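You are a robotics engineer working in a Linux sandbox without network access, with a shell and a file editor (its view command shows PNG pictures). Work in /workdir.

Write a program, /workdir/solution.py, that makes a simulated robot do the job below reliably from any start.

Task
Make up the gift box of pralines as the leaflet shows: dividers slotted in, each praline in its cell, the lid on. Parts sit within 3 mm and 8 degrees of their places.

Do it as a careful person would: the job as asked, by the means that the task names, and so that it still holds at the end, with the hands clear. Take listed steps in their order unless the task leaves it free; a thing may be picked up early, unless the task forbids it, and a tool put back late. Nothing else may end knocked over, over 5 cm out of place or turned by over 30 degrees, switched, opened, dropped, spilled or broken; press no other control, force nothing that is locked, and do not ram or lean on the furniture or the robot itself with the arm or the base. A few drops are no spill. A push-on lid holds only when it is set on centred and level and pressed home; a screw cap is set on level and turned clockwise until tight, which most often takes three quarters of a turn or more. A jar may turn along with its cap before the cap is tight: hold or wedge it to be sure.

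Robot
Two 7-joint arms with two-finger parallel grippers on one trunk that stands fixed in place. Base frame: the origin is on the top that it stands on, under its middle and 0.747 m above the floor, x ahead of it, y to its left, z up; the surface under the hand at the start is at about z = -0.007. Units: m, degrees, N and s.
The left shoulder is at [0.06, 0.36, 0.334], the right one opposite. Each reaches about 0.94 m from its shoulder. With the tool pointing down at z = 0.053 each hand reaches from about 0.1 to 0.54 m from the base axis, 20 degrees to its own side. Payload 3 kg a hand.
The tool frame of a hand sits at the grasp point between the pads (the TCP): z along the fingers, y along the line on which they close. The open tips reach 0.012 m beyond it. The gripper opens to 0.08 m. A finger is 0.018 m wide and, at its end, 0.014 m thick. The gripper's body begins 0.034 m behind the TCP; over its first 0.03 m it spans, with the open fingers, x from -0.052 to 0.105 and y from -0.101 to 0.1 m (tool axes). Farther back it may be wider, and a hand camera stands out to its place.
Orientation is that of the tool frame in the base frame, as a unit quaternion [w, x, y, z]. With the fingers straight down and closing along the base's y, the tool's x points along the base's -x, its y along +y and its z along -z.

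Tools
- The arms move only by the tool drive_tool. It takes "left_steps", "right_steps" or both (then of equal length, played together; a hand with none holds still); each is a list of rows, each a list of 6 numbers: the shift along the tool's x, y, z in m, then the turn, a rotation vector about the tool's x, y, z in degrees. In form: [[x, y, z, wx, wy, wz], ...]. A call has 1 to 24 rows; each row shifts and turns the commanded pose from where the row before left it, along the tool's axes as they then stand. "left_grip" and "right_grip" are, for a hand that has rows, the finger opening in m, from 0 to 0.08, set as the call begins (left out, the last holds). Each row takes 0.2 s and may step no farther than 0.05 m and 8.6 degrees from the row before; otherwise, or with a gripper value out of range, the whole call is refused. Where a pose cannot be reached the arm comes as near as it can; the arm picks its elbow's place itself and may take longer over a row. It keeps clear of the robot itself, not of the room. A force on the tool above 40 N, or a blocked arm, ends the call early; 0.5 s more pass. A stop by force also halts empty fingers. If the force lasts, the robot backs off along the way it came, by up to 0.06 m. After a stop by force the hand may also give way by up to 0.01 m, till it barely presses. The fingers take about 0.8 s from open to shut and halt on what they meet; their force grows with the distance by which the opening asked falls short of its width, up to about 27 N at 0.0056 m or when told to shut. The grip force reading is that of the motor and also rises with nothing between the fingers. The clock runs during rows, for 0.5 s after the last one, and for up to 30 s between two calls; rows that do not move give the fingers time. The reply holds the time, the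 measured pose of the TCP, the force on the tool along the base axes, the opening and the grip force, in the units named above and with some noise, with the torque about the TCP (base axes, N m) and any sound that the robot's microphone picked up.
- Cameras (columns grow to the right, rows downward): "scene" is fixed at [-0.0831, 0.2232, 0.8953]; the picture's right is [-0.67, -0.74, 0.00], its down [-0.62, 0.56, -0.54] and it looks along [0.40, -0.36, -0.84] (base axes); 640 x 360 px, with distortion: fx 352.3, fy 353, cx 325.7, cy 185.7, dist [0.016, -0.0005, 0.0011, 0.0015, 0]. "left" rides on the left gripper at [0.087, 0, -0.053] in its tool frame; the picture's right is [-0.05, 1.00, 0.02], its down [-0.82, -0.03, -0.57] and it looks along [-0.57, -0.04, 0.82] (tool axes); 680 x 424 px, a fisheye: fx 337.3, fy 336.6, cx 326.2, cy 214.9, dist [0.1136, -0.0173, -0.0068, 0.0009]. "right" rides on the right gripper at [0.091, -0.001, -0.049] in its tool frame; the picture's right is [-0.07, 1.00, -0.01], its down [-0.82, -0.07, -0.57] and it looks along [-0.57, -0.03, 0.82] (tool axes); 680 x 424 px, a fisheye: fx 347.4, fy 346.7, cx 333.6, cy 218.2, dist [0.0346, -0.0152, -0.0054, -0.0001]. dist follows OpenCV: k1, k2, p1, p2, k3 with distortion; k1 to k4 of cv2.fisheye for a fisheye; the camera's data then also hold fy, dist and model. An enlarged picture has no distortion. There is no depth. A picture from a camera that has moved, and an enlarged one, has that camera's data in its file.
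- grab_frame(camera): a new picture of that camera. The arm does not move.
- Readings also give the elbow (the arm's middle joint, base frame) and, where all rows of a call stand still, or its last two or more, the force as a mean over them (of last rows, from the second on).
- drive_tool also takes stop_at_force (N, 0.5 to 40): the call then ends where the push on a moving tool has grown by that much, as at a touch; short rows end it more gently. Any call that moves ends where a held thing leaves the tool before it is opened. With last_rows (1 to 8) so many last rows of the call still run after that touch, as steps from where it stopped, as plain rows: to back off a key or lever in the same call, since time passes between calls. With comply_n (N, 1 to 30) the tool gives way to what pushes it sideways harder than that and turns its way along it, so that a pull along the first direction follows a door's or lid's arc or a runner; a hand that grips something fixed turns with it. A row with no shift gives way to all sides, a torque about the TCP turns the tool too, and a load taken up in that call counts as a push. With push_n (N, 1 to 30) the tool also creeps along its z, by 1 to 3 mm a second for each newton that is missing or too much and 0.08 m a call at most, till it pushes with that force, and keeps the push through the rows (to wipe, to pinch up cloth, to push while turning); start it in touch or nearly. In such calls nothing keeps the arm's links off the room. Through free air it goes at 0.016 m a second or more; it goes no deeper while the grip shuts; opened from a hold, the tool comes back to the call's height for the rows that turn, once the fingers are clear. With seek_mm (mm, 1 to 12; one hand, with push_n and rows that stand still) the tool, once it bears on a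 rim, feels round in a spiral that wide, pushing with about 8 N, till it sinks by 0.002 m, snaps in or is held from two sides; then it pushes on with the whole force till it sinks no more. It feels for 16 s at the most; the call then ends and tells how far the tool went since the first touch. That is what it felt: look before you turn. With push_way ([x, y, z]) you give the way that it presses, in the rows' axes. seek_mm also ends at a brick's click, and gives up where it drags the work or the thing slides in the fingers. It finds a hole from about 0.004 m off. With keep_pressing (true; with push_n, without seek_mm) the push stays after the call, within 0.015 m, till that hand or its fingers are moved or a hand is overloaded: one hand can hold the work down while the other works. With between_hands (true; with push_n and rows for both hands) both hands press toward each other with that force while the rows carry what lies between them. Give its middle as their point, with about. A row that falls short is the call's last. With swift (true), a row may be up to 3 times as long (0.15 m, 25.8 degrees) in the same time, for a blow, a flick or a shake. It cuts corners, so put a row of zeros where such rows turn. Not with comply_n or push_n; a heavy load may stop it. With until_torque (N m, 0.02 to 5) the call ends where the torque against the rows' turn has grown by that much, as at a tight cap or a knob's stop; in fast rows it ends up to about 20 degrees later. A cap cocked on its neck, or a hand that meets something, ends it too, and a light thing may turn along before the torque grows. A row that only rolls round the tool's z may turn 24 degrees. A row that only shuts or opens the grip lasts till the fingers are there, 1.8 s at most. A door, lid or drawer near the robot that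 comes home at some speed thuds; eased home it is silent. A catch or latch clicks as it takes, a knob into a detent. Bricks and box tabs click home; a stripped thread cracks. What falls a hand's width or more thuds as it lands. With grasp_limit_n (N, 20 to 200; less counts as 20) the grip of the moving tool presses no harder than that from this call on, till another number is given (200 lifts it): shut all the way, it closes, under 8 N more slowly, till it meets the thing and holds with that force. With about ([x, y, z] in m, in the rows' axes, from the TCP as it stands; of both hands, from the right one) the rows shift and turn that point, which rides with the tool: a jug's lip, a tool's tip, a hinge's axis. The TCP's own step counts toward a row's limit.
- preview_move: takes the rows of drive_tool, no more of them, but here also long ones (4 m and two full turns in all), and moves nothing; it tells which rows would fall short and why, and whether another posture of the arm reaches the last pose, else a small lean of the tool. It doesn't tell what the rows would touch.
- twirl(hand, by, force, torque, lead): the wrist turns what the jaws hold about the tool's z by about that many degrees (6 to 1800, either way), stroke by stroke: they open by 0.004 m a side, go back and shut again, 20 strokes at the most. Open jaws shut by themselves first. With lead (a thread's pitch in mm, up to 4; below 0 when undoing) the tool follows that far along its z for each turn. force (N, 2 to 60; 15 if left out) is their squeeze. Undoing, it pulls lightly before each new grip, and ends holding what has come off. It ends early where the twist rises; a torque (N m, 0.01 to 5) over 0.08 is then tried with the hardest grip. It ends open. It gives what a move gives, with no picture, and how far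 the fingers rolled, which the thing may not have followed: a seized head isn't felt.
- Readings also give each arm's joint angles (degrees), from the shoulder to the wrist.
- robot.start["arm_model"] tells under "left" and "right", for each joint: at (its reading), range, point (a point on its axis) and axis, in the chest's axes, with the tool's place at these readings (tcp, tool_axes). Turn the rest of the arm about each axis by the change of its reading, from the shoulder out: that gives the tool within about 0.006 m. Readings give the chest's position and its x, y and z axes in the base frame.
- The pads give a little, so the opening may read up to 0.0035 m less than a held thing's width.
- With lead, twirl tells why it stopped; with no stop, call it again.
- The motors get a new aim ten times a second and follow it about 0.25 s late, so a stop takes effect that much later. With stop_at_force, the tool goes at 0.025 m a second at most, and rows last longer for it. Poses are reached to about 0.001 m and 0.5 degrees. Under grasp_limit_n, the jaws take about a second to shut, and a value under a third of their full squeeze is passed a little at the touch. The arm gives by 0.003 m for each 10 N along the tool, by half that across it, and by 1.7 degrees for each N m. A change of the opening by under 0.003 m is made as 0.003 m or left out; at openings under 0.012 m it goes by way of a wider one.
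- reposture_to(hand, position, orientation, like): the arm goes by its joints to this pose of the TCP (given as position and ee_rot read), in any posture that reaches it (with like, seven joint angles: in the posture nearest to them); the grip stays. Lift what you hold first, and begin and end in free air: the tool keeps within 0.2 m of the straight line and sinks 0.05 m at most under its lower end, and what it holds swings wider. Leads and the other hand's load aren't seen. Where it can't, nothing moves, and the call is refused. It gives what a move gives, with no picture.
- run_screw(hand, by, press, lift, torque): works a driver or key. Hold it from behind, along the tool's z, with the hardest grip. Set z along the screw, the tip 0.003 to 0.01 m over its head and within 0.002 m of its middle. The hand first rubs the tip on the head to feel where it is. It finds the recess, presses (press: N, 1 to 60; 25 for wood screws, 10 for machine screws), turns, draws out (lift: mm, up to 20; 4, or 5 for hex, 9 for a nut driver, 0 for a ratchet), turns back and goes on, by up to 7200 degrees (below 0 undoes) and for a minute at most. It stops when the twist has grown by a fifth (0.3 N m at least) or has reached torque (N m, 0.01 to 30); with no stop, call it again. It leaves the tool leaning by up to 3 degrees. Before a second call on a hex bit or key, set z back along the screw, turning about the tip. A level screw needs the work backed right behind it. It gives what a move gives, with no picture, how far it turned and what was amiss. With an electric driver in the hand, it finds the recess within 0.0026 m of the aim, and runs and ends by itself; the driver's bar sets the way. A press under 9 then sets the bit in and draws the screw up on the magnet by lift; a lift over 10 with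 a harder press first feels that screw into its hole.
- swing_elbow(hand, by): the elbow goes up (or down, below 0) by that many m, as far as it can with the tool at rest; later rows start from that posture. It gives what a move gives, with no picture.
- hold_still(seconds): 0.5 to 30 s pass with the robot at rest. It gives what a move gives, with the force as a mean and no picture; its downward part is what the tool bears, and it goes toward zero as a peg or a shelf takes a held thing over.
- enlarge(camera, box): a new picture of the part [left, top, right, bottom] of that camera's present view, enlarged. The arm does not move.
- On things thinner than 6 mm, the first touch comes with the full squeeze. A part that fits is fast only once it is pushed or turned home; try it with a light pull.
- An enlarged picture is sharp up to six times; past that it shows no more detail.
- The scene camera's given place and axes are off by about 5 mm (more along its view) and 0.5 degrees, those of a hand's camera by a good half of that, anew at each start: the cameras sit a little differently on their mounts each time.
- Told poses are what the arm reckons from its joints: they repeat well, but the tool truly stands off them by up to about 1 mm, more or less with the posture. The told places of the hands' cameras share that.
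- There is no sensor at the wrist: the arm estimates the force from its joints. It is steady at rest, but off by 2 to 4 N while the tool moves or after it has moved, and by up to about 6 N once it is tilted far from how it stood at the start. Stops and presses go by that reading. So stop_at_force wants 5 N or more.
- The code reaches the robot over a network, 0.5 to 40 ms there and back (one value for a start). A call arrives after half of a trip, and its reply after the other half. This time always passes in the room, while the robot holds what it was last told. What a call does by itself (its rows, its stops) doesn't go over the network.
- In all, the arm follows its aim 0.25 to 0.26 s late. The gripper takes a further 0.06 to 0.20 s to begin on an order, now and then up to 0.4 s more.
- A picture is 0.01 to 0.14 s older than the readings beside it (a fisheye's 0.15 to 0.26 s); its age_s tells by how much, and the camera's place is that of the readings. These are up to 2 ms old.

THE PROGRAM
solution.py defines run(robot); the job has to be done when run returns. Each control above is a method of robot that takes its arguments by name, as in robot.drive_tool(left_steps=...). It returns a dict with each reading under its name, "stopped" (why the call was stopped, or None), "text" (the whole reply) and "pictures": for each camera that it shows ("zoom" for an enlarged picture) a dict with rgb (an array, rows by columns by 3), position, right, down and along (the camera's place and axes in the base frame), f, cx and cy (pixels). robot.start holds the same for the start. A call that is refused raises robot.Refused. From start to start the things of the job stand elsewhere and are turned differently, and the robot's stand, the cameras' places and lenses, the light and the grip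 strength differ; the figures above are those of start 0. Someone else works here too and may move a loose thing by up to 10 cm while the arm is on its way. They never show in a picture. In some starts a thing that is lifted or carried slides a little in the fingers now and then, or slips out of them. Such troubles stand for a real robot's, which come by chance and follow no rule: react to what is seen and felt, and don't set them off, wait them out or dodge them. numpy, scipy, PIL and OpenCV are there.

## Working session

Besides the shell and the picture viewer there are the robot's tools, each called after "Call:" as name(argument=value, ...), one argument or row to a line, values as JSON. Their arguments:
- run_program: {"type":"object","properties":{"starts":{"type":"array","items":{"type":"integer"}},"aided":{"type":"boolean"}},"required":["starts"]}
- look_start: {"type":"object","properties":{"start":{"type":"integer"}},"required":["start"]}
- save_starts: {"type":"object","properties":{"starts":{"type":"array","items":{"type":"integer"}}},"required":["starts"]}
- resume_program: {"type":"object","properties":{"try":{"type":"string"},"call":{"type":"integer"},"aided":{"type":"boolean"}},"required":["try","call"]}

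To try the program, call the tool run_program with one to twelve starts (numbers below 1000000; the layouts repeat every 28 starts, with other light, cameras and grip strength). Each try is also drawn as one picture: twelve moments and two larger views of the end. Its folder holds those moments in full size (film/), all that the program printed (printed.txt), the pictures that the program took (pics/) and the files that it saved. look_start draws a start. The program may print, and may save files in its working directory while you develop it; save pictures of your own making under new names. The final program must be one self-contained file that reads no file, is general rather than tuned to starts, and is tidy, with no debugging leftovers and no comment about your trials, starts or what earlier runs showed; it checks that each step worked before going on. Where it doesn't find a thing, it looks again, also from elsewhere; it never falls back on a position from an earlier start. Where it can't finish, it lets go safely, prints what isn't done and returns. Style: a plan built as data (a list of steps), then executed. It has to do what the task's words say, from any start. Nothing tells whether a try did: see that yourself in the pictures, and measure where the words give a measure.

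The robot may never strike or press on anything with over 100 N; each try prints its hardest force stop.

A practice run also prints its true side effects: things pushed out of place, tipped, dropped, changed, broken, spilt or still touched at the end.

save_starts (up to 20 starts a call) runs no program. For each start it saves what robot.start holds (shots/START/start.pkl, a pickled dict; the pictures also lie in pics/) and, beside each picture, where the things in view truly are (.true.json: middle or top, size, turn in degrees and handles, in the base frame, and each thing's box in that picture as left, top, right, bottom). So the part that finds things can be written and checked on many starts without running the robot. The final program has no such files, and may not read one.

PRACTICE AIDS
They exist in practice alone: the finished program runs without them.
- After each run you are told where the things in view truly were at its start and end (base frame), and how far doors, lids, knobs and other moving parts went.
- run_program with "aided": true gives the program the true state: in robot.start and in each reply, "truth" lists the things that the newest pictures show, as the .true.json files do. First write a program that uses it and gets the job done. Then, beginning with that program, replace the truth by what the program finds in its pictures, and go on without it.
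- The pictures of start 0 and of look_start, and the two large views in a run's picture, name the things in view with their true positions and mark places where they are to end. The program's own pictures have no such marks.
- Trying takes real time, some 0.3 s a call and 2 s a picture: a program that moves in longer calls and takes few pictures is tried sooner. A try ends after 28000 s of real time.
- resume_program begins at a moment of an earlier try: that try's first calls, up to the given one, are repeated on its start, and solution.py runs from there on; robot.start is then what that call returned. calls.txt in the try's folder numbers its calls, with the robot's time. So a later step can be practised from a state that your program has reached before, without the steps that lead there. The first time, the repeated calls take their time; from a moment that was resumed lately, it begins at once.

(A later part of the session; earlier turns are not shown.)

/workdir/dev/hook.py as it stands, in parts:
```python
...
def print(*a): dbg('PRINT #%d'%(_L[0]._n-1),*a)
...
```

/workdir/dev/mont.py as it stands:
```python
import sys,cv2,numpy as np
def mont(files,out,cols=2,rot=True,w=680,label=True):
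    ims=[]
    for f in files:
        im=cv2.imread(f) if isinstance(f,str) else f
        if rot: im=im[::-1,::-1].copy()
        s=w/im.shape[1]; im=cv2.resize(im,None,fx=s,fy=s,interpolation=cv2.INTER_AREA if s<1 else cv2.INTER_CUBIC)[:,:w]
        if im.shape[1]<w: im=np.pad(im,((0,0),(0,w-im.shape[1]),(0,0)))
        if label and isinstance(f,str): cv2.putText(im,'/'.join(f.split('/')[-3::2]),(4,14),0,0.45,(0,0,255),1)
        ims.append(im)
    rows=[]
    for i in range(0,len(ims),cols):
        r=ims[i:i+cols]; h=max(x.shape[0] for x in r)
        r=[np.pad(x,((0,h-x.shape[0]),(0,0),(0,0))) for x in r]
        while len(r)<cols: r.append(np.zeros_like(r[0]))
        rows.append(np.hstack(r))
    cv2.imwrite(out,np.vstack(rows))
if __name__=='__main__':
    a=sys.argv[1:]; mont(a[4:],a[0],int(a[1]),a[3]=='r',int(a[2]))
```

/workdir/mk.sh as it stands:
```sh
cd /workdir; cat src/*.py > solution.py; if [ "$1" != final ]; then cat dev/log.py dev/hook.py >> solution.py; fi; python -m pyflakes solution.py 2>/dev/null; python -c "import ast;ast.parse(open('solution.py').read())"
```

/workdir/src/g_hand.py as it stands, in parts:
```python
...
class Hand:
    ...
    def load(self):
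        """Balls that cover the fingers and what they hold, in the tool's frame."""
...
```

Call:
run_program(
  starts=[197,200,216,221,222,223],
  aided=true,
)

```text
start 197: the program crashed; ended at 56 s after 48 calls; force stops 0; side effects: pb praline7 is still touched; picture: runs/048_start197/film.png
truly, at the start (base frame, m): long praline box middle [0.322, 0.211, 0.007], turned -14.0 degrees; long gold divider middle [0.369, 0.438, 0.013], turned -117.0 degrees; short gold divider middle [0.341, 0.537, 0.013], turned -117.0 degrees; short gold divider middle [0.323, 0.504, 0.013], turned -117.0 degrees; short gold divider middle [0.306, 0.47, 0.013], turned -117.0 degrees; short gold divider middle [0.289, 0.437, 0.013], turned -117.0 degrees; short gold divider middle [0.272, 0.403, 0.013], turned -117.0 degrees; dark praline middle [0.156, -0.102, 0.016], turned 83.0 degrees; white praline middle [0.134, -0.193, 0.016], turned 57.0 degrees; cherry praline middle [0.295, -0.208, 0.016], turned -122.0 degrees; pistachio praline middle [0.161, -0.164, 0.016], turned -88.0 degrees; milk praline middle [0.208, -0.147, 0.016], turned -120.0 degrees; orange praline middle [0.296, -0.073, 0.016], turned 118.0 degrees; dark praline middle [0.199, -0.191, 0.016], turned -96.0 degrees; white praline middle [0.241, -0.098, 0.016], turned 61.0 degrees; cherry praline middle [0.236, -0.039, 0.016], turned 101.0 degrees
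truly, at the end (base frame, m): long praline box middle [0.322, 0.211, 0.007], turned -14.0 degrees; long gold divider middle [0.369, 0.438, 0.013], turned -117.0 degrees; short gold divider middle [0.341, 0.537, 0.013], turned -117.0 degrees; short gold divider middle [0.323, 0.504, 0.013], turned -117.0 degrees; short gold divider middle [0.306, 0.47, 0.013], turned -117.0 degrees; short gold divider middle [0.289, 0.437, 0.013], turned -117.0 degrees; short gold divider middle [0.272, 0.403, 0.013], turned -117.0 degrees; dark praline middle [0.156, -0.102, 0.016], turned 83.0 degrees; white praline middle [0.134, -0.193, 0.016], turned 57.0 degrees; cherry praline middle [0.295, -0.208, 0.016], turned -122.0 degrees; pistachio praline middle [0.161, -0.164, 0.016], turned -88.0 degrees; milk praline middle [0.208, -0.147, 0.016], turned -120.0 degrees; orange praline middle [0.296, -0.073, 0.016], turned 118.0 degrees; dark praline middle [0.199, -0.191, 0.016], turned -96.0 degrees; white praline middle [0.241, -0.099, 0.016], turned 61.0 degrees; cherry praline middle [0.236, -0.039, 0.016], turned 101.0 degrees
Traceback (most recent call last):
  File "solution.py", line 1766, in run
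    print(' '.join('%.2f'%v for v in (i,list(FLAVOURS).index(item.name),k,play,step,*rec)),file=out,flush=True)
    ~~~~~^^^^^^^^^^^^^^^^^^^^^^^^^^^^^^^^^^^^^^^^^^^^^^^^^^^^^^^^^^^^^^^^^^^^^^^^^^^^^^^^^^^^^^^^^^^^^^^^^^^^^^
TypeError: print() got an unexpected keyword argument 'file'

start 200: the program crashed; ended at 72 s after 58 calls; force stops 0; side effects: pb praline1 is still touched; picture: runs/048_start200/film.png
truly, at the start (base frame, m): long praline box middle [0.279, 0.125, 0.008], turned -122.0 degrees; long gold divider middle [0.309, 0.434, 0.014], turned -87.0 degrees; short gold divider middle [0.231, 0.51, 0.014], turned -87.0 degrees; short gold divider middle [0.233, 0.47, 0.014], turned -87.0 degrees; short gold divider middle [0.235, 0.43, 0.014], turned -87.0 degrees; short gold divider middle [0.237, 0.391, 0.014], turned -87.0 degrees; short gold divider middle [0.239, 0.351, 0.014], turned -87.0 degrees; dark praline middle [0.311, -0.113, 0.017], turned -60.0 degrees; white praline middle [0.149, -0.143, 0.017], turned -121.0 degrees; cherry praline middle [0.219, -0.154, 0.017], turned 119.0 degrees; pistachio praline middle [0.282, -0.228, 0.017], turned 172.0 degrees; milk praline middle [0.185, -0.25, 0.017], turned -67.0 degrees; orange praline middle [0.272, -0.173, 0.017], turned 15.0 degrees; dark praline middle [0.195, -0.192, 0.017], turned 65.0 degrees; cherry praline middle [0.237, -0.298, 0.017], turned 141.0 degrees; pistachio praline middle [0.188, -0.107, 0.017], turned 178.0 degrees
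truly, at the end (base frame, m): long praline box middle [0.279, 0.125, 0.008], turned -122.0 degrees; long gold divider middle [0.309, 0.434, 0.014], turned -87.0 degrees; short gold divider middle [0.231, 0.51, 0.014], turned -87.0 degrees; short gold divider middle [0.233, 0.47, 0.014], turned -87.0 degrees; short gold divider middle [0.235, 0.43, 0.014], turned -87.0 degrees; short gold divider middle [0.237, 0.391, 0.014], turned -87.0 degrees; short gold divider middle [0.239, 0.351, 0.014], turned -87.0 degrees; dark praline middle [0.311, -0.113, 0.017], turned -60.0 degrees; white praline middle [0.15, -0.142, 0.017], turned -121.0 degrees; cherry praline middle [0.219, -0.154, 0.017], turned 119.0 degrees; pistachio praline middle [0.282, -0.228, 0.017], turned 172.0 degrees; milk praline middle [0.185, -0.25, 0.017], turned -67.0 degrees; orange praline middle [0.272, -0.173, 0.017], turned 15.0 degrees; dark praline middle [0.195, -0.192, 0.017], turned 65.0 degrees; white praline middle [0.138, -0.26, 0.017], turned -72.0 degrees; cherry praline middle [0.237, -0.298, 0.017], turned 141.0 degrees
Traceback (most recent call last):
  File "solution.py", line 1766, in run
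    print(' '.join('%.2f'%v for v in (i,list(FLAVOURS).index(item.name),k,play,step,*rec)),file=out,flush=True)
    ~~~~~^^^^^^^^^^^^^^^^^^^^^^^^^^^^^^^^^^^^^^^^^^^^^^^^^^^^^^^^^^^^^^^^^^^^^^^^^^^^^^^^^^^^^^^^^^^^^^^^^^^^^^
TypeError: print() got an unexpected keyword argument 'file'

start 216: the program crashed; ended at 60 s after 52 calls; force stops 0; side effects: pb praline1 is still touched; picture: runs/048_start216/film.png
truly, at the start (base frame, m): long praline box middle [0.22, -0.052, 0.002], turned 12.0 degrees; long gold divider middle [0.286, 0.235, 0.007], turned -93.0 degrees; short gold divider middle [0.22, 0.312, 0.007], turned -93.0 degrees; short gold divider middle [0.218, 0.275, 0.007], turned -93.0 degrees; short gold divider middle [0.217, 0.238, 0.007], turned -93.0 degrees; short gold divider middle [0.215, 0.202, 0.007], turned -93.0 degrees; short gold divider middle [0.213, 0.165, 0.007], turned -93.0 degrees; dark praline middle [0.413, -0.491, 0.01], turned -132.0 degrees; white praline middle [0.41, -0.386, 0.01], turned -5.0 degrees; cherry praline middle [0.429, -0.338, 0.01], turned -133.0 degrees; pistachio praline middle [0.362, -0.514, 0.01], turned 26.0 degrees; milk praline middle [0.488, -0.417, 0.01], turned 137.0 degrees; orange praline middle [0.476, -0.322, 0.01], turned -89.0 degrees; dark praline middle [0.37, -0.456, 0.01], turned 105.0 degrees; white praline middle [0.348, -0.397, 0.01], turned -42.0 degrees; cherry praline middle [0.441, -0.417, 0.01], turned -44.0 degrees
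truly, at the end (base frame, m): long praline box middle [0.22, -0.052, 0.002], turned 12.0 degrees; long gold divider middle [0.286, 0.235, 0.007], turned -93.0 degrees; short gold divider middle [0.22, 0.312, 0.007], turned -93.0 degrees; short gold divider middle [0.218, 0.275, 0.007], turned -93.0 degrees; short gold divider middle [0.217, 0.238, 0.007], turned -93.0 degrees; dark praline middle [0.413, -0.491, 0.01], turned -132.0 degrees; white praline middle [0.41, -0.386, 0.01], turned -5.0 degrees; cherry praline middle [0.429, -0.338, 0.01], turned -133.0 degrees; pistachio praline middle [0.362, -0.514, 0.01], turned 26.0 degrees; milk praline middle [0.488, -0.417, 0.01], turned 137.0 degrees; orange praline middle [0.476, -0.322, 0.01], turned -89.0 degrees; dark praline middle [0.37, -0.456, 0.01], turned 105.0 degrees; white praline middle [0.348, -0.397, 0.01], turned -42.0 degrees; cherry praline middle [0.441, -0.417, 0.01], turned -44.0 degrees; pistachio praline middle [0.354, -0.346, 0.01], turned 95.0 degrees; milk praline middle [0.467, -0.376, 0.01], turned -90.0 degrees
Traceback (most recent call last):
  File "solution.py", line 1766, in run
    print(' '.join('%.2f'%v for v in (i,list(FLAVOURS).index(item.name),k,play,step,*rec)),file=out,flush=True)
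    ~~~~~^^^^^^^^^^^^^^^^^^^^^^^^^^^^^^^^^^^^^^^^^^^^^^^^^^^^^^^^^^^^^^^^^^^^^^^^^^^^^^^^^^^^^^^^^^^^^^^^^^^^^^
TypeError: print() got an unexpected keyword argument 'file'

start 221: the program crashed; ended at 59 s after 51 calls; force stops 0; side effects: pb praline1 is still touched; picture: runs/048_start221/film.png
truly, at the start (base frame, m): long praline box middle [0.279, -0.035, 0.002], turned 53.0 degrees; long gold divider middle [0.327, 0.267, 0.008], turned -93.0 degrees; short gold divider middle [0.258, 0.347, 0.008], turned -93.0 degrees; short gold divider middle [0.256, 0.309, 0.008], turned -93.0 degrees; short gold divider middle [0.255, 0.27, 0.008], turned -93.0 degrees; short gold divider middle [0.253, 0.232, 0.008], turned -93.0 degrees; short gold divider middle [0.251, 0.193, 0.008], turned -93.0 degrees; dark praline middle [0.376, -0.446, 0.01], turned 64.0 degrees; white praline middle [0.391, -0.277, 0.01], turned -179.0 degrees; cherry praline middle [0.318, -0.396, 0.01], turned 23.0 degrees; pistachio praline middle [0.421, -0.451, 0.01], turned -101.0 degrees; milk praline middle [0.29, -0.352, 0.01], turned -127.0 degrees; orange praline middle [0.43, -0.39, 0.01], turned 165.0 degrees; dark praline middle [0.368, -0.337, 0.01], turned -13.0 degrees; white praline middle [0.295, -0.464, 0.01], turned 166.0 degrees; cherry praline middle [0.383, -0.393, 0.01], turned -156.0 degrees
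truly, at the end (base frame, m): long praline box middle [0.279, -0.035, 0.002], turned 53.0 degrees; long gold divider middle [0.327, 0.267, 0.008], turned -93.0 degrees; short gold divider middle [0.258, 0.347, 0.008], turned -93.0 degrees; short gold divider middle [0.256, 0.309, 0.008], turned -93.0 degrees; short gold divider middle [0.255, 0.27, 0.008], turned -93.0 degrees; short gold divider middle [0.253, 0.232, 0.008], turned -93.0 degrees; short gold divider middle [0.251, 0.193, 0.008], turned -93.0 degrees; dark praline middle [0.376, -0.446, 0.01], turned 64.0 degrees; white praline middle [0.391, -0.277, 0.01], turned -179.0 degrees; cherry praline middle [0.318, -0.396, 0.01], turned 23.0 degrees; pistachio praline middle [0.421, -0.451, 0.01], turned -101.0 degrees; milk praline middle [0.29, -0.352, 0.01], turned -127.0 degrees; orange praline middle [0.43, -0.39, 0.01], turned 165.0 degrees; dark praline middle [0.368, -0.337, 0.01], turned -13.0 degrees; white praline middle [0.295, -0.464, 0.01], turned 166.0 degrees; cherry praline middle [0.383, -0.393, 0.01], turned -156.0 degrees
Traceback (most recent call last):
  File "solution.py", line 1766, in run
    print(' '.join('%.2f'%v for v in (i,list(FLAVOURS).index(item.name),k,play,step,*rec)),file=out,flush=True)
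    ~~~~~^^^^^^^^^^^^^^^^^^^^^^^^^^^^^^^^^^^^^^^^^^^^^^^^^^^^^^^^^^^^^^^^^^^^^^^^^^^^^^^^^^^^^^^^^^^^^^^^^^^^^^
TypeError: print() got an unexpected keyword argument 'file'

start 222: the program crashed; ended at 73 s after 59 calls; force stops 0; side effects: pb praline1 is still touched; picture: runs/048_start222/film.png
truly, at the start (base frame, m): long praline box middle [0.293, -0.046, 0.002], turned -88.0 degrees; long gold divider middle [0.349, 0.239, 0.008], turned -80.0 degrees; short gold divider middle [0.265, 0.302, 0.008], turned -80.0 degrees; short gold divider middle [0.272, 0.265, 0.008], turned -80.0 degrees; short gold divider middle [0.279, 0.227, 0.008], turned -80.0 degrees; short gold divider middle [0.285, 0.189, 0.008], turned -80.0 degrees; short gold divider middle [0.292, 0.152, 0.008], turned -80.0 degrees; dark praline middle [0.284, -0.314, 0.01], turned -156.0 degrees; white praline middle [0.385, -0.433, 0.01], turned -124.0 degrees; cherry praline middle [0.316, -0.433, 0.01], turned 168.0 degrees; pistachio praline middle [0.291, -0.369, 0.01], turned 143.0 degrees; milk praline middle [0.378, -0.498, 0.01], turned 68.0 degrees; orange praline middle [0.266, -0.419, 0.01], turned -31.0 degrees; dark praline middle [0.327, -0.488, 0.01], turned 116.0 degrees; white praline middle [0.262, -0.484, 0.01], turned -117.0 degrees; cherry praline middle [0.231, -0.378, 0.01], turned -141.0 degrees
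truly, at the end (base frame, m): long praline box middle [0.293, -0.046, 0.002], turned -88.0 degrees; long gold divider middle [0.349, 0.239, 0.008], turned -80.0 degrees; short gold divider middle [0.265, 0.302, 0.008], turned -80.0 degrees; short gold divider middle [0.272, 0.265, 0.008], turned -80.0 degrees; short gold divider middle [0.279, 0.227, 0.008], turned -80.0 degrees; short gold divider middle [0.285, 0.189, 0.008], turned -80.0 degrees; short gold divider middle [0.292, 0.152, 0.008], turned -80.0 degrees; dark praline middle [0.284, -0.314, 0.01], turned -156.0 degrees; white praline middle [0.385, -0.433, 0.01], turned -124.0 degrees; cherry praline middle [0.316, -0.433, 0.01], turned 168.0 degrees; pistachio praline middle [0.291, -0.369, 0.01], turned 143.0 degrees; milk praline middle [0.378, -0.498, 0.01], turned 68.0 degrees; orange praline middle [0.266, -0.419, 0.01], turned -31.0 degrees; dark praline middle [0.327, -0.488, 0.01], turned 116.0 degrees; white praline middle [0.262, -0.484, 0.01], turned -117.0 degrees; cherry praline middle [0.231, -0.378, 0.01], turned -141.0 degrees
Traceback (most recent call last):
  File "solution.py", line 1766, in run
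    print(' '.join('%.2f'%v for v in (i,list(FLAVOURS).index(item.name),k,play,step,*rec)),file=out,flush=True)
    ~~~~~^^^^^^^^^^^^^^^^^^^^^^^^^^^^^^^^^^^^^^^^^^^^^^^^^^^^^^^^^^^^^^^^^^^^^^^^^^^^^^^^^^^^^^^^^^^^^^^^^^^^^^
TypeError: print() got an unexpected keyword argument 'file'

start 223: the program crashed; ended at 57 s after 52 calls; force stops 0; side effects: pb praline1 is still touched; picture: runs/048_start223/film.png
truly, at the start (base frame, m): long praline box middle [0.298, 0.109, 0.003], turned 172.0 degrees; long gold divider middle [0.452, 0.363, 0.009], turned -90.0 degrees; short gold divider middle [0.379, 0.441, 0.009], turned -90.0 degrees; short gold divider middle [0.379, 0.402, 0.009], turned -90.0 degrees; short gold divider middle [0.379, 0.363, 0.009], turned -90.0 degrees; short gold divider middle [0.379, 0.324, 0.009], turned -90.0 degrees; short gold divider middle [0.379, 0.285, 0.009], turned -90.0 degrees; dark praline middle [0.242, -0.269, 0.012], turned -172.0 degrees; white praline middle [0.361, -0.167, 0.012], turned -74.0 degrees; cherry praline middle [0.238, -0.183, 0.012], turned 15.0 degrees; pistachio praline middle [0.355, -0.347, 0.012], turned 176.0 degrees; milk praline middle [0.242, -0.223, 0.012], turned -3.0 degrees; orange praline middle [0.323, -0.24, 0.012], turned -156.0 degrees; dark praline middle [0.305, -0.17, 0.012], turned -146.0 degrees; white praline middle [0.338, -0.297, 0.012], turned 90.0 degrees; cherry praline middle [0.229, -0.342, 0.012], turned 23.0 degrees
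truly, at the end (base frame, m): long praline box middle [0.298, 0.109, 0.003], turned 172.0 degrees; long gold divider middle [0.452, 0.363, 0.009], turned -90.0 degrees; short gold divider middle [0.379, 0.441, 0.009], turned -90.0 degrees; short gold divider middle [0.379, 0.402, 0.009], turned -90.0 degrees; short gold divider middle [0.379, 0.363, 0.009], turned -90.0 degrees; short gold divider middle [0.379, 0.324, 0.009], turned -90.0 degrees; short gold divider middle [0.379, 0.285, 0.009], turned -90.0 degrees; dark praline middle [0.242, -0.269, 0.012], turned -172.0 degrees; white praline middle [0.361, -0.168, 0.012], turned -74.0 degrees; cherry praline middle [0.238, -0.183, 0.012], turned 15.0 degrees; pistachio praline middle [0.355, -0.347, 0.012], turned 176.0 degrees; milk praline middle [0.242, -0.223, 0.012], turned -3.0 degrees; orange praline middle [0.323, -0.24, 0.012], turned -156.0 degrees; dark praline middle [0.305, -0.17, 0.012], turned -146.0 degrees; white praline middle [0.338, -0.297, 0.012], turned 90.0 degrees; pistachio praline middle [0.289, -0.215, 0.012], turned 138.0 degrees
Traceback (most recent call last):
  File "solution.py", line 1766, in run
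    print(' '.join('%.2f'%v for v in (i,list(FLAVOURS).index(item.name),k,play,step,*rec)),file=out,flush=True)
    ~~~~~^^^^^^^^^^^^^^^^^^^^^^^^^^^^^^^^^^^^^^^^^^^^^^^^^^^^^^^^^^^^^^^^^^^^^^^^^^^^^^^^^^^^^^^^^^^^^^^^^^^^^^
TypeError: print() got an unexpected keyword argument 'file'
```

```bash
cd /workdir; sed -i 's/ print(/ _print(/' dev/probe_grip5.py; sh mk.sh; cat dev/probe_grip5.py >> solution.py; rm -rf runs/048_*; cat > dev/t1.py <<'E'
from lib import *
L,P=load('runs/047_start214'); last=None
for n,name,kw,r in L:
    tr=r.get('truth') or []
    c=[(t['name'][:6],t['centre'],t['yaw']) for t in tr if 'orange' in t['name'] and abs(t['centre'][0]-.283)<.02 and t['centre'][1]>-.15 or 'long pr' in t['name']]
    if len(c)==2 and c!=last: print(n,c); last=c
E
python dev/t1.py | tail -n 5
```

```text
650 [('long p', [0.183, -0.094, 0.001], -3.0), ('orange', [0.283, -0.12, 0.011], 169.0)]
651 [('long p', [0.183, -0.094, 0.001], -3.0), ('orange', [0.284, -0.12, 0.009], 169.0)]
821 [('long p', [0.183, -0.094, 0.001], -3.0), ('orange', [0.283, -0.115, 0.009], 171.0)]
862 [('long p', [0.183, -0.094, 0.001], -3.0), ('orange', [0.283, -0.114, 0.009], 171.0)]
870 [('long p', [0.183, -0.094, 0.001], -3.0), ('orange', [0.283, -0.115, 0.009], 171.0)]
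```

Call:
run_program(
  starts=[197,200,216,221,223],
  aided=true,
)

```text
start 197: the program ran to its end; ended at 829 s after 706 calls; force stops 0; side effects: pb praline0 broken; pb praline1 broken; pb praline2 broken; pb praline4 broken; pb praline6 broken; pb praline7 broken; picture: runs/049_start197/film.png
truly, at the start (base frame, m): long praline box middle [0.322, 0.211, 0.007], turned -14.0 degrees; long gold divider middle [0.369, 0.438, 0.013], turned -117.0 degrees; short gold divider middle [0.341, 0.537, 0.013], turned -117.0 degrees; short gold divider middle [0.323, 0.504, 0.013], turned -117.0 degrees; short gold divider middle [0.306, 0.47, 0.013], turned -117.0 degrees; short gold divider middle [0.289, 0.437, 0.013], turned -117.0 degrees; short gold divider middle [0.272, 0.403, 0.013], turned -117.0 degrees; dark praline middle [0.156, -0.102, 0.016], turned 83.0 degrees; white praline middle [0.134, -0.193, 0.016], turned 57.0 degrees; cherry praline middle [0.295, -0.208, 0.016], turned -122.0 degrees; pistachio praline middle [0.161, -0.164, 0.016], turned -88.0 degrees; milk praline middle [0.208, -0.147, 0.016], turned -120.0 degrees; orange praline middle [0.296, -0.073, 0.016], turned 118.0 degrees; dark praline middle [0.199, -0.191, 0.016], turned -96.0 degrees; white praline middle [0.241, -0.098, 0.016], turned 61.0 degrees; cherry praline middle [0.236, -0.039, 0.016], turned 101.0 degrees
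truly, at the end (base frame, m): long praline box middle [0.322, 0.211, 0.007], turned -14.0 degrees; long gold divider middle [0.369, 0.438, 0.013], turned -117.0 degrees; short gold divider middle [0.341, 0.537, 0.013], turned -117.0 degrees; short gold divider middle [0.323, 0.504, 0.013], turned -117.0 degrees; short gold divider middle [0.306, 0.47, 0.013], turned -117.0 degrees; short gold divider middle [0.289, 0.437, 0.013], turned -117.0 degrees; short gold divider middle [0.272, 0.403, 0.013], turned -117.0 degrees; dark praline middle [0.155, -0.104, 0.016], turned 82.0 degrees; white praline middle [0.135, -0.194, 0.016], turned 58.0 degrees; cherry praline middle [0.294, -0.208, 0.016], turned -122.0 degrees; pistachio praline middle [0.16, -0.163, 0.016], turned -87.0 degrees; milk praline middle [0.207, -0.147, 0.016], turned -120.0 degrees; orange praline middle [0.295, -0.072, 0.016], turned 119.0 degrees; dark praline middle [0.2, -0.19, 0.016], turned -97.0 degrees; white praline middle [0.241, -0.098, 0.016], turned 61.0 degrees; cherry praline middle [0.237, -0.039, 0.016], turned 102.0 degrees

start 200: the program ran to its end; ended at 1827 s after 1664 calls; force stops 0; side effects: pb praline4 broken; pb praline5 broken; pb praline6 broken; pb praline10 broken; pb praline11 broken; picture: runs/049_start200/film.png
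truly, at the start (base frame, m): long praline box middle [0.279, 0.125, 0.008], turned -122.0 degrees; long gold divider middle [0.309, 0.434, 0.014], turned -87.0 degrees; short gold divider middle [0.231, 0.51, 0.014], turned -87.0 degrees; short gold divider middle [0.233, 0.47, 0.014], turned -87.0 degrees; short gold divider middle [0.235, 0.43, 0.014], turned -87.0 degrees; short gold divider middle [0.237, 0.391, 0.014], turned -87.0 degrees; short gold divider middle [0.239, 0.351, 0.014], turned -87.0 degrees; dark praline middle [0.311, -0.113, 0.017], turned -60.0 degrees; white praline middle [0.149, -0.143, 0.017], turned -121.0 degrees; cherry praline middle [0.219, -0.154, 0.017], turned 119.0 degrees; pistachio praline middle [0.282, -0.228, 0.017], turned 172.0 degrees; milk praline middle [0.185, -0.25, 0.017], turned -67.0 degrees; orange praline middle [0.272, -0.173, 0.017], turned 15.0 degrees; dark praline middle [0.195, -0.192, 0.017], turned 65.0 degrees; cherry praline middle [0.237, -0.298, 0.017], turned 141.0 degrees; pistachio praline middle [0.188, -0.107, 0.017], turned 178.0 degrees
truly, at the end (base frame, m): long praline box middle [0.279, 0.125, 0.008], turned -122.0 degrees; long gold divider middle [0.309, 0.434, 0.014], turned -87.0 degrees; short gold divider middle [0.231, 0.51, 0.014], turned -87.0 degrees; short gold divider middle [0.233, 0.47, 0.014], turned -87.0 degrees; short gold divider middle [0.235, 0.43, 0.014], turned -87.0 degrees; short gold divider middle [0.237, 0.391, 0.014], turned -87.0 degrees; short gold divider middle [0.239, 0.351, 0.014], turned -87.0 degrees; dark praline middle [0.312, -0.112, 0.017], turned -59.0 degrees; white praline middle [0.149, -0.142, 0.017], turned -120.0 degrees; cherry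 praline middle [0.218, -0.154, 0.017], turned 118.0 degrees; pistachio praline middle [0.283, -0.228, 0.017], turned 170.0 degrees; milk praline middle [0.185, -0.25, 0.017], turned -67.0 degrees; orange praline middle [0.272, -0.173, 0.017], turned 14.0 degrees; dark praline middle [0.196, -0.194, 0.017], turned 66.0 degrees; white praline middle [0.138, -0.26, 0.017], turned -72.0 degrees; cherry praline middle [0.237, -0.298, 0.017], turned 143.0 degrees

start 216: the program ran to its end; ended at 3318 s after 3007 calls; force stops 0; side effects: none; picture: runs/049_start216/film.png
truly, at the start (base frame, m): long praline box middle [0.22, -0.052, 0.002], turned 12.0 degrees; long gold divider middle [0.286, 0.235, 0.007], turned -93.0 degrees; short gold divider middle [0.22, 0.312, 0.007], turned -93.0 degrees; short gold divider middle [0.218, 0.275, 0.007], turned -93.0 degrees; short gold divider middle [0.217, 0.238, 0.007], turned -93.0 degrees; short gold divider middle [0.215, 0.202, 0.007], turned -93.0 degrees; short gold divider middle [0.213, 0.165, 0.007], turned -93.0 degrees; dark praline middle [0.413, -0.491, 0.01], turned -132.0 degrees; white praline middle [0.41, -0.386, 0.01], turned -5.0 degrees; cherry praline middle [0.429, -0.338, 0.01], turned -133.0 degrees; pistachio praline middle [0.362, -0.514, 0.01], turned 26.0 degrees; milk praline middle [0.488, -0.417, 0.01], turned 137.0 degrees; orange praline middle [0.476, -0.322, 0.01], turned -89.0 degrees; dark praline middle [0.37, -0.456, 0.01], turned 105.0 degrees; white praline middle [0.348, -0.397, 0.01], turned -42.0 degrees; cherry praline middle [0.441, -0.417, 0.01], turned -44.0 degrees
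truly, at the end (base frame, m): long praline box middle [0.22, -0.052, 0.002], turned 12.0 degrees; long gold divider middle [0.286, 0.235, 0.007], turned -93.0 degrees; short gold divider middle [0.22, 0.312, 0.007], turned -93.0 degrees; short gold divider middle [0.218, 0.275, 0.007], turned -93.0 degrees; short gold divider middle [0.217, 0.238, 0.007], turned -93.0 degrees; short gold divider middle [0.215, 0.202, 0.007], turned -93.0 degrees; short gold divider middle [0.213, 0.165, 0.007], turned -93.0 degrees; dark praline middle [0.415, -0.492, 0.01], turned -141.0 degrees; white praline middle [0.41, -0.385, 0.01], turned -7.0 degrees; cherry praline middle [0.429, -0.339, 0.01], turned -136.0 degrees; pistachio praline middle [0.362, -0.512, 0.01], turned 26.0 degrees; milk praline middle [0.487, -0.418, 0.01], turned 136.0 degrees; orange praline middle [0.477, -0.322, 0.01], turned -86.0 degrees; dark praline middle [0.37, -0.457, 0.01], turned 104.0 degrees; white praline middle [0.348, -0.396, 0.01], turned -44.0 degrees; cherry praline middle [0.441, -0.416, 0.01], turned -42.0 degrees

start 221: the program ran to its end; ended at 2972 s after 2724 calls; force stops 0; side effects: pb praline5 broken; picture: runs/049_start221/film.png
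truly, at the start (base frame, m): long praline box middle [0.279, -0.035, 0.002], turned 53.0 degrees; long gold divider middle [0.327, 0.267, 0.008], turned -93.0 degrees; short gold divider middle [0.258, 0.347, 0.008], turned -93.0 degrees; short gold divider middle [0.256, 0.309, 0.008], turned -93.0 degrees; short gold divider middle [0.255, 0.27, 0.008], turned -93.0 degrees; short gold divider middle [0.253, 0.232, 0.008], turned -93.0 degrees; short gold divider middle [0.251, 0.193, 0.008], turned -93.0 degrees; dark praline middle [0.376, -0.446, 0.01], turned 64.0 degrees; white praline middle [0.391, -0.277, 0.01], turned -179.0 degrees; cherry praline middle [0.318, -0.396, 0.01], turned 23.0 degrees; pistachio praline middle [0.421, -0.451, 0.01], turned -101.0 degrees; milk praline middle [0.29, -0.352, 0.01], turned -127.0 degrees; orange praline middle [0.43, -0.39, 0.01], turned 165.0 degrees; dark praline middle [0.368, -0.337, 0.01], turned -13.0 degrees; white praline middle [0.295, -0.464, 0.01], turned 166.0 degrees; cherry praline middle [0.383, -0.393, 0.01], turned -156.0 degrees
truly, at the end (base frame, m): long praline box middle [0.279, -0.035, 0.002], turned 53.0 degrees; long gold divider middle [0.327, 0.267, 0.008], turned -93.0 degrees; short gold divider middle [0.258, 0.347, 0.008], turned -93.0 degrees; short gold divider middle [0.256, 0.309, 0.008], turned -93.0 degrees; short gold divider middle [0.255, 0.27, 0.008], turned -93.0 degrees; short gold divider middle [0.253, 0.232, 0.008], turned -93.0 degrees; short gold divider middle [0.251, 0.193, 0.008], turned -93.0 degrees; dark praline middle [0.375, -0.446, 0.01], turned 60.0 degrees; white praline middle [0.391, -0.277, 0.01], turned 174.0 degrees; cherry praline middle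 [0.318, -0.397, 0.01], turned 21.0 degrees; pistachio praline middle [0.42, -0.452, 0.01], turned -101.0 degrees; milk praline middle [0.288, -0.351, 0.01], turned -124.0 degrees; orange praline middle [0.431, -0.391, 0.01], turned 163.0 degrees; dark praline middle [0.367, -0.336, 0.01], turned -11.0 degrees; white praline middle [0.295, -0.465, 0.01], turned 172.0 degrees; cherry praline middle [0.383, -0.393, 0.01], turned -156.0 degrees

start 223: the program ran to its end; ended at 1738 s after 1606 calls; force stops 0; side effects: pb praline0 broken; pb praline1 broken; pb praline4 broken; pb praline5 broken; pb praline6 broken; pb praline8 broken; picture: runs/049_start223/film.png
truly, at the start (base frame, m): long praline box middle [0.298, 0.109, 0.003], turned 172.0 degrees; long gold divider middle [0.452, 0.363, 0.009], turned -90.0 degrees; short gold divider middle [0.379, 0.441, 0.009], turned -90.0 degrees; short gold divider middle [0.379, 0.402, 0.009], turned -90.0 degrees; short gold divider middle [0.379, 0.363, 0.009], turned -90.0 degrees; short gold divider middle [0.379, 0.324, 0.009], turned -90.0 degrees; short gold divider middle [0.379, 0.285, 0.009], turned -90.0 degrees; dark praline middle [0.242, -0.269, 0.012], turned -172.0 degrees; white praline middle [0.361, -0.167, 0.012], turned -74.0 degrees; cherry praline middle [0.238, -0.183, 0.012], turned 15.0 degrees; pistachio praline middle [0.355, -0.347, 0.012], turned 176.0 degrees; milk praline middle [0.242, -0.223, 0.012], turned -3.0 degrees; orange praline middle [0.323, -0.24, 0.012], turned -156.0 degrees; dark praline middle [0.305, -0.17, 0.012], turned -146.0 degrees; white praline middle [0.338, -0.297, 0.012], turned 90.0 degrees; cherry praline middle [0.229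, -0.342, 0.012], turned 23.0 degrees
truly, at the end (base frame, m): long praline box middle [0.298, 0.109, 0.003], turned 172.0 degrees; long gold divider middle [0.452, 0.363, 0.009], turned -90.0 degrees; short gold divider middle [0.379, 0.441, 0.009], turned -90.0 degrees; short gold divider middle [0.379, 0.402, 0.009], turned -90.0 degrees; short gold divider middle [0.379, 0.363, 0.009], turned -90.0 degrees; short gold divider middle [0.379, 0.324, 0.009], turned -90.0 degrees; short gold divider middle [0.379, 0.285, 0.009], turned -90.0 degrees; dark praline middle [0.243, -0.269, 0.012], turned -171.0 degrees; white praline middle [0.362, -0.168, 0.012], turned -73.0 degrees; cherry praline middle [0.237, -0.181, 0.012], turned 16.0 degrees; pistachio praline middle [0.355, -0.347, 0.012], turned 177.0 degrees; milk praline middle [0.242, -0.223, 0.012], turned -3.0 degrees; orange praline middle [0.323, -0.24, 0.012], turned -156.0 degrees; dark praline middle [0.305, -0.17, 0.012], turned -144.0 degrees; white praline middle [0.338, -0.297, 0.012], turned 92.0 degrees; cherry praline middle [0.229, -0.343, 0.012], turned 23.0 degrees
```

```bash
cd /workdir; python - <<'E'
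import numpy as np, cv2, glob
np.set_printoptions(precision=1,suppress=True,linewidth=170)
pan=[]
for f in sorted(glob.glob('runs/049*/grip5.txt')):
    R=np.loadtxt(f); R=R[R[:,1]!=2]; asked=R[:,5]-R[:,4]
    end=np.r_[R[1:,0]!=R[:-1,0],True]&(R[:,2]<89)
    print(f[5:17],len(R)); print(np.c_[R[end][:,[1,2,3,4,5,6,7,8,9,10,11,12]],asked[end]])
    im=np.full((260,330,3),255,np.uint8)
    for a,F,e,st in zip(asked,R[:,10],end,R[:,4]): cv2.circle(im,(int(10+310*(a+3.8)/3.4),int(255-min(F,12.3)*20)),3 if e else 1,(0,0,255) if e else {2.1:(0,160,0),2.35:(200,0,0),2.9:(0,0,0)}[st],-1)
    for a in (-3,-2,-1): cv2.line(im,(int(10+310*(a+3.8)/3.4),245),(int(10+310*(a+3.8)/3.4),259),(0,0,0))
    cv2.putText(im,f[9:17],(230,34),0,.45,(0,0,0)); im[:,-1]=0; im[-1]=0; pan.append(im)
pan.append(pan[0]*0+255)
cv2.imwrite('v/a.png',np.vstack([np.hstack(pan[i:i+3]) for i in (0,3)]))
E
```

```text
049_start197 123
[[ 0.   5.   0.1  2.9 -0.5  0.   0.   0.9 -3.6 24.7  0.   1.3 -3.4]
 [ 0.  11.   0.9  2.9  0.9  0.1  0.   1.  -5.4 17.9  1.   1.1 -2. ]
 [ 1.  17.   0.3  2.9  0.6  0.   0.   0.9 -6.1 16.8  1.   1.2 -2.3]
 [ 1.   3.   0.5  2.9  0.2  0.2  0.   0.9 -6.1 16.6  1.   1.3 -2.7]
 [ 3.   1.   0.1  2.4 -0.5  0.1  0.   1.  -5.4 18.7  1.   1.4 -2.9]
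 [ 3.   0.   0.5  2.9  0.2  0.1  0.   0.9 -5.7 17.3  1.   1.3 -2.7]
 [ 4.  61.   0.6  2.9  0.2  0.1  0.   0.9 -3.3  4.6  0.   1.3 -2.7]
 [ 4.   0.  -0.1  2.9 -0.5  0.1  0.   1.  -2.9 26.4  0.   1.2 -3.4]
 [ 5.  11.  -0.3  2.1 -0.5  0.3  0.   0.9 -5.4 18.2  1.   1.4 -2.6]
 [ 5.   4.  -0.1  2.4 -0.5  0.3  0.   0.9 -3.3  0.6  1.   1.6 -2.9]]
049_start200 453
[[ 1.  10.  -0.2  2.1 -0.5  0.6  0.   0.9 -6.8 22.8  1.   0.9 -2.6]
 [ 4.  13.   0.7  2.1  0.5  0.   0.   0.9 -6.2 22.7  1.   1.  -1.7]
 [ 4.   8.   0.2  2.1  0.1  0.   0.   0.9 -6.2 23.7  1.   1.1 -2. ]
 [ 5.  46.   0.   2.1  0.1  0.1  0.   1.  -6.2 24.   1.   1.  -2. ]
 [ 5.  11.   0.1  2.1 -0.1  0.   0.   1.  -6.2 24.9  1.   0.9 -2.2]]
049_start216 900
[]
049_start221 803
[[ 3.   9.   0.1  2.9  0.2  0.   0.   0.9 -4.5 19.5  1.   1.2 -2.6]
 [ 4.  79.  -0.2  2.1 -0.1  0.1  0.   1.  -4.5 16.6  1.   1.  -2.1]
 [ 4.  82.   0.8  2.9  0.6  0.1  0.   0.9 -4.5 18.3  1.   1.1 -2.3]]
049_start223 429
[[ 0.  27.   0.8  2.9  0.3  0.1  0.   0.9 -5.4 27.4  1.   1.4 -2.6]
 [ 1.  50.  -0.2  2.9 -0.3  0.4  0.   0.9 -3.7  0.1  1.   1.7 -3.2]
 [ 1.   3.   0.3  2.9  0.3  0.   0.   0.9 -4.1  2.5  1.   1.2 -2.6]
 [ 3.  20.  -0.2  2.9 -0.3  0.3  0.   0.9 -6.8 23.9  1.   1.4 -3.2]
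 [ 4.  11.   0.1  2.9  0.3  0.1  0.   0.8 -5.4 27.6  1.   1.3 -2.6]
 [ 5.   6.  -0.3  2.1 -0.3  0.6  0.   0.9 -6.1 24.1  1.   1.  -2.4]
 [ 5.  35.  -0.1  2.9 -0.3  0.8  0.   0.8 -4.4  2.8  1.   1.5 -3.2]]
```

View /workdir/v/a.png

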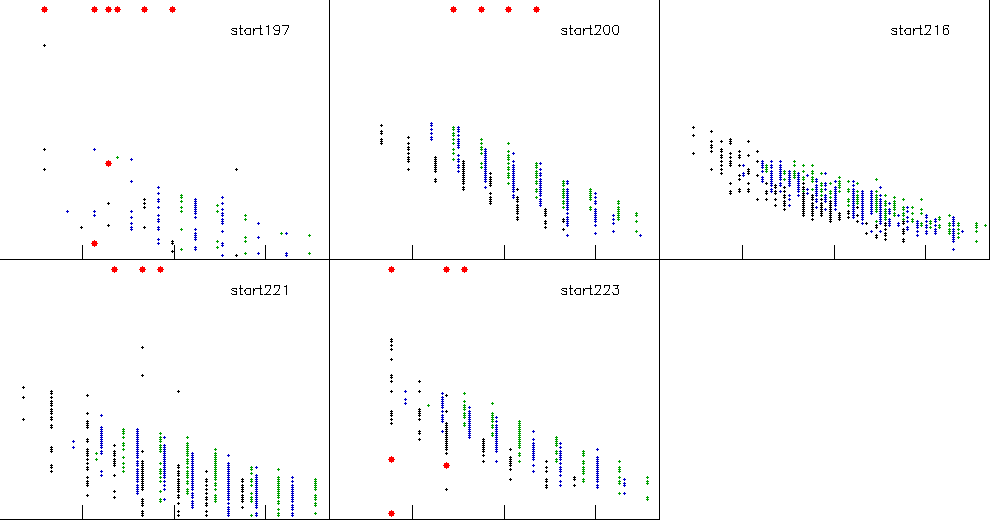

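```bash
cd /workdir; python - <<'E'
import numpy as np, cv2, glob
np.set_printoptions(precision=1,suppress=True,linewidth=170)
pan=[]
for f in sorted(glob.glob('runs/049*/grip5.txt')):
    R=np.loadtxt(f); R=R[R[:,1]!=2]
    we=R[:,9]+R[:,10]/3.2
    im=np.full((130,1000,3),255,np.uint8); kx=990/len(R)
    for i,(r,w) in enumerate(zip(R,we)):
        if r[2]==0: cv2.line(im,(int(5+i*kx),0),(int(5+i*kx),129),(200,200,200))
        cv2.circle(im,(int(5+i*kx),int(np.clip(25-w*30,2,127))),2 if kx>2 else 1,{2.1:(0,160,0),2.35:(200,0,0),2.9:(0,0,255)}[r[4]],-1)
    cv2.putText(im,f[14:17]+' t %.2f %.2f'%(np.median(R[:,8]),np.median(R[:,12])),(860,120),0,.45,(0,0,0)); im[-1]=0; pan.append(im)
    if '197' in f:
        for i in (0,1): print(' | '.join('%.1f %.1f %.1f %.1f%s'%(r[5],r[4],r[9],r[10],'s'*int(r[11])) for r in R[R[:,0]==i]))
cv2.imwrite('v/a.png',np.vstack(pan))
E
```

```text
0.9 2.1 -1.5 2.0 | 0.6 2.1 -1.5 2.2 | -0.5 2.4 -2.2 5.3 | -0.1 2.4 -1.9 3.7 | 0.9 2.4 -1.5 1.6 | -0.5 2.9 -3.6 24.7
0.2 2.4 -1.9 3.4 | 1.3 2.4 -1.2 1.6 | -0.1 2.4 -2.2 4.8 | 0.9 2.4 -1.2 1.8s | 1.6 2.9 -2.2 4.3 | 0.9 2.4 -1.2 2.1s | 0.6 2.1 -1.5 2.5s | 0.6 2.4 -1.5 1.9 | 0.6 2.4 -1.5 2.7s | 0.2 2.1 -1.5 2.4 | 1.3 2.1 -1.2 1.1 | 0.9 2.9 -5.4 17.9s
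```

View /workdir/v/a.png

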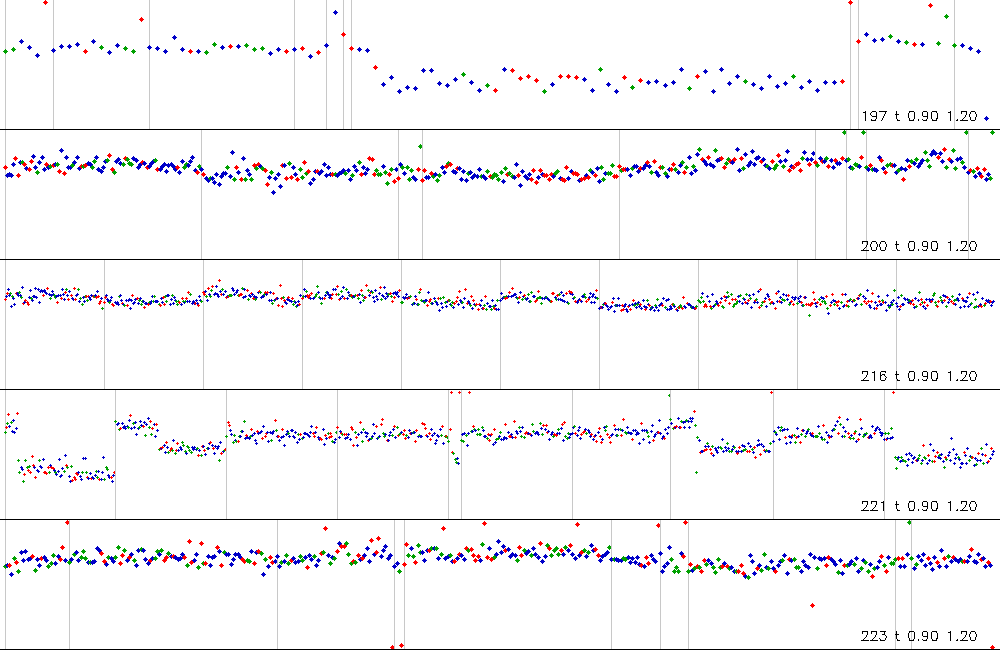

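```bash
cd /workdir; python - <<'E'
import numpy as np, glob
np.set_printoptions(precision=1,suppress=True,linewidth=170)
A=[]
for f in sorted(glob.glob('runs/049*/grip5.txt')):
    R=np.loadtxt(f); P=R[R[:,1]==2]; R=R[R[:,1]!=2]
    print(f[14:17],'pist',len(P),'F max',P[:,10].max(),P[P[:,10]>10][:,[4,5]].tolist(),'quantum',np.diff(np.unique(R[:,5].round(1))).max().round(2))
    for i in np.unique(R[:,0]):
        r=R[R[:,0]==i]; we=r[:,9]+r[:,10]/3.2; base=np.median((R[:,9]+R[:,10]/3.2)[R[:,2]<3])
        for k in range(len(r)):
            ev=r[k,10]>10 or abs(we[k]-base)>.75 or (k+4<len(r) and (we[k+1:k+5]<base-.45).all() and we[k+1:k+5].mean()<base-.6)
            A.append((int(f[14:17]),r[k,4],r[k,5],r[k,10],ev,r[k,3]))
            if ev and (k+4>=len(r) or we[k+1:k+5].mean()<base-.45): break
A=np.array(A)
for st in (2.1,2.35,2.9):
    print(st,'  '.join('%.1f: %d/%d'%(lo,A[m,4].sum(),m.sum()) for lo in np.arange(-.9,1.6,.3) for m in [(A[:,1]==st)&(A[:,2]>=lo)&(A[:,2]<lo+.3)]))
print(A[(A[:,1]==2.35)&(A[:,4]>0)])
for s in np.unique(A[:,0]):
    print(s,[np.percentile(A[m,3],[5,50,95]).round(1).tolist() for lo in (.5,.8,1.1) for m in [(A[:,0]==s)&(A[:,2]>=lo)&(A[:,2]<lo+.3)&(A[:,4]==0)] if m.sum()])
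E
```

```text
197 pist 40 F max 10.1 [[2.9, -0.52]] quantum 0.4
200 pist 40 F max 8.5 [] quantum 0.4
216 pist 40 F max 6.7 [] quantum 0.2
221 pist 40 F max 8.2 [] quantum 0.4
223 pist 40 F max 11.4 [[2.9, -0.03], [2.9, -0.33], [2.9, -0.33], [2.9, -0.33]] quantum 0.4
2.1 -0.9: 0/6  -0.6: 2/51  -0.3: 3/63  -0.0: 2/100  0.3: 1/94  0.6: 0/96  0.9: 0/54  1.2: 0/60  1.5: 0/30
2.35 -0.9: 0/7  -0.6: 2/99  -0.3: 0/164  -0.0: 0/174  0.3: 1/262  0.6: 0/220  0.9: 1/119  1.2: 0/112  1.5: 0/55
2.9 -0.9: 0/7  -0.6: 13/73  -0.3: 0/73  -0.0: 6/81  0.3: 5/113  0.6: 1/111  0.9: 0/60  1.2: 0/53  1.5: 1/32
[[197.    2.4  -0.5  18.7   1.    0.1]
 [197.    2.4   0.6   2.1   1.    0.3]
 [197.    2.4  -0.5   0.6   1.   -0.1]
 [200.    2.4   1.1   1.    1.    1.1]]
197.0 [[2.1, 2.4, 2.8], [1.6, 2.0, 2.8], [0.9, 1.1, 1.6]]
200.0 [[2.6, 3.4, 4.1], [1.8, 2.7, 3.3], [1.6, 2.1, 2.7]]
216.0 [[2.0, 2.5, 3.1], [1.6, 2.1, 2.8], [1.0, 1.5, 2.0]]
221.0 [[1.8, 2.4, 3.0], [1.3, 2.0, 2.5], [0.9, 1.6, 2.2]]
223.0 [[2.7, 3.3, 3.8], [1.7, 2.7, 3.3], [1.4, 2.2, 2.7]]
```

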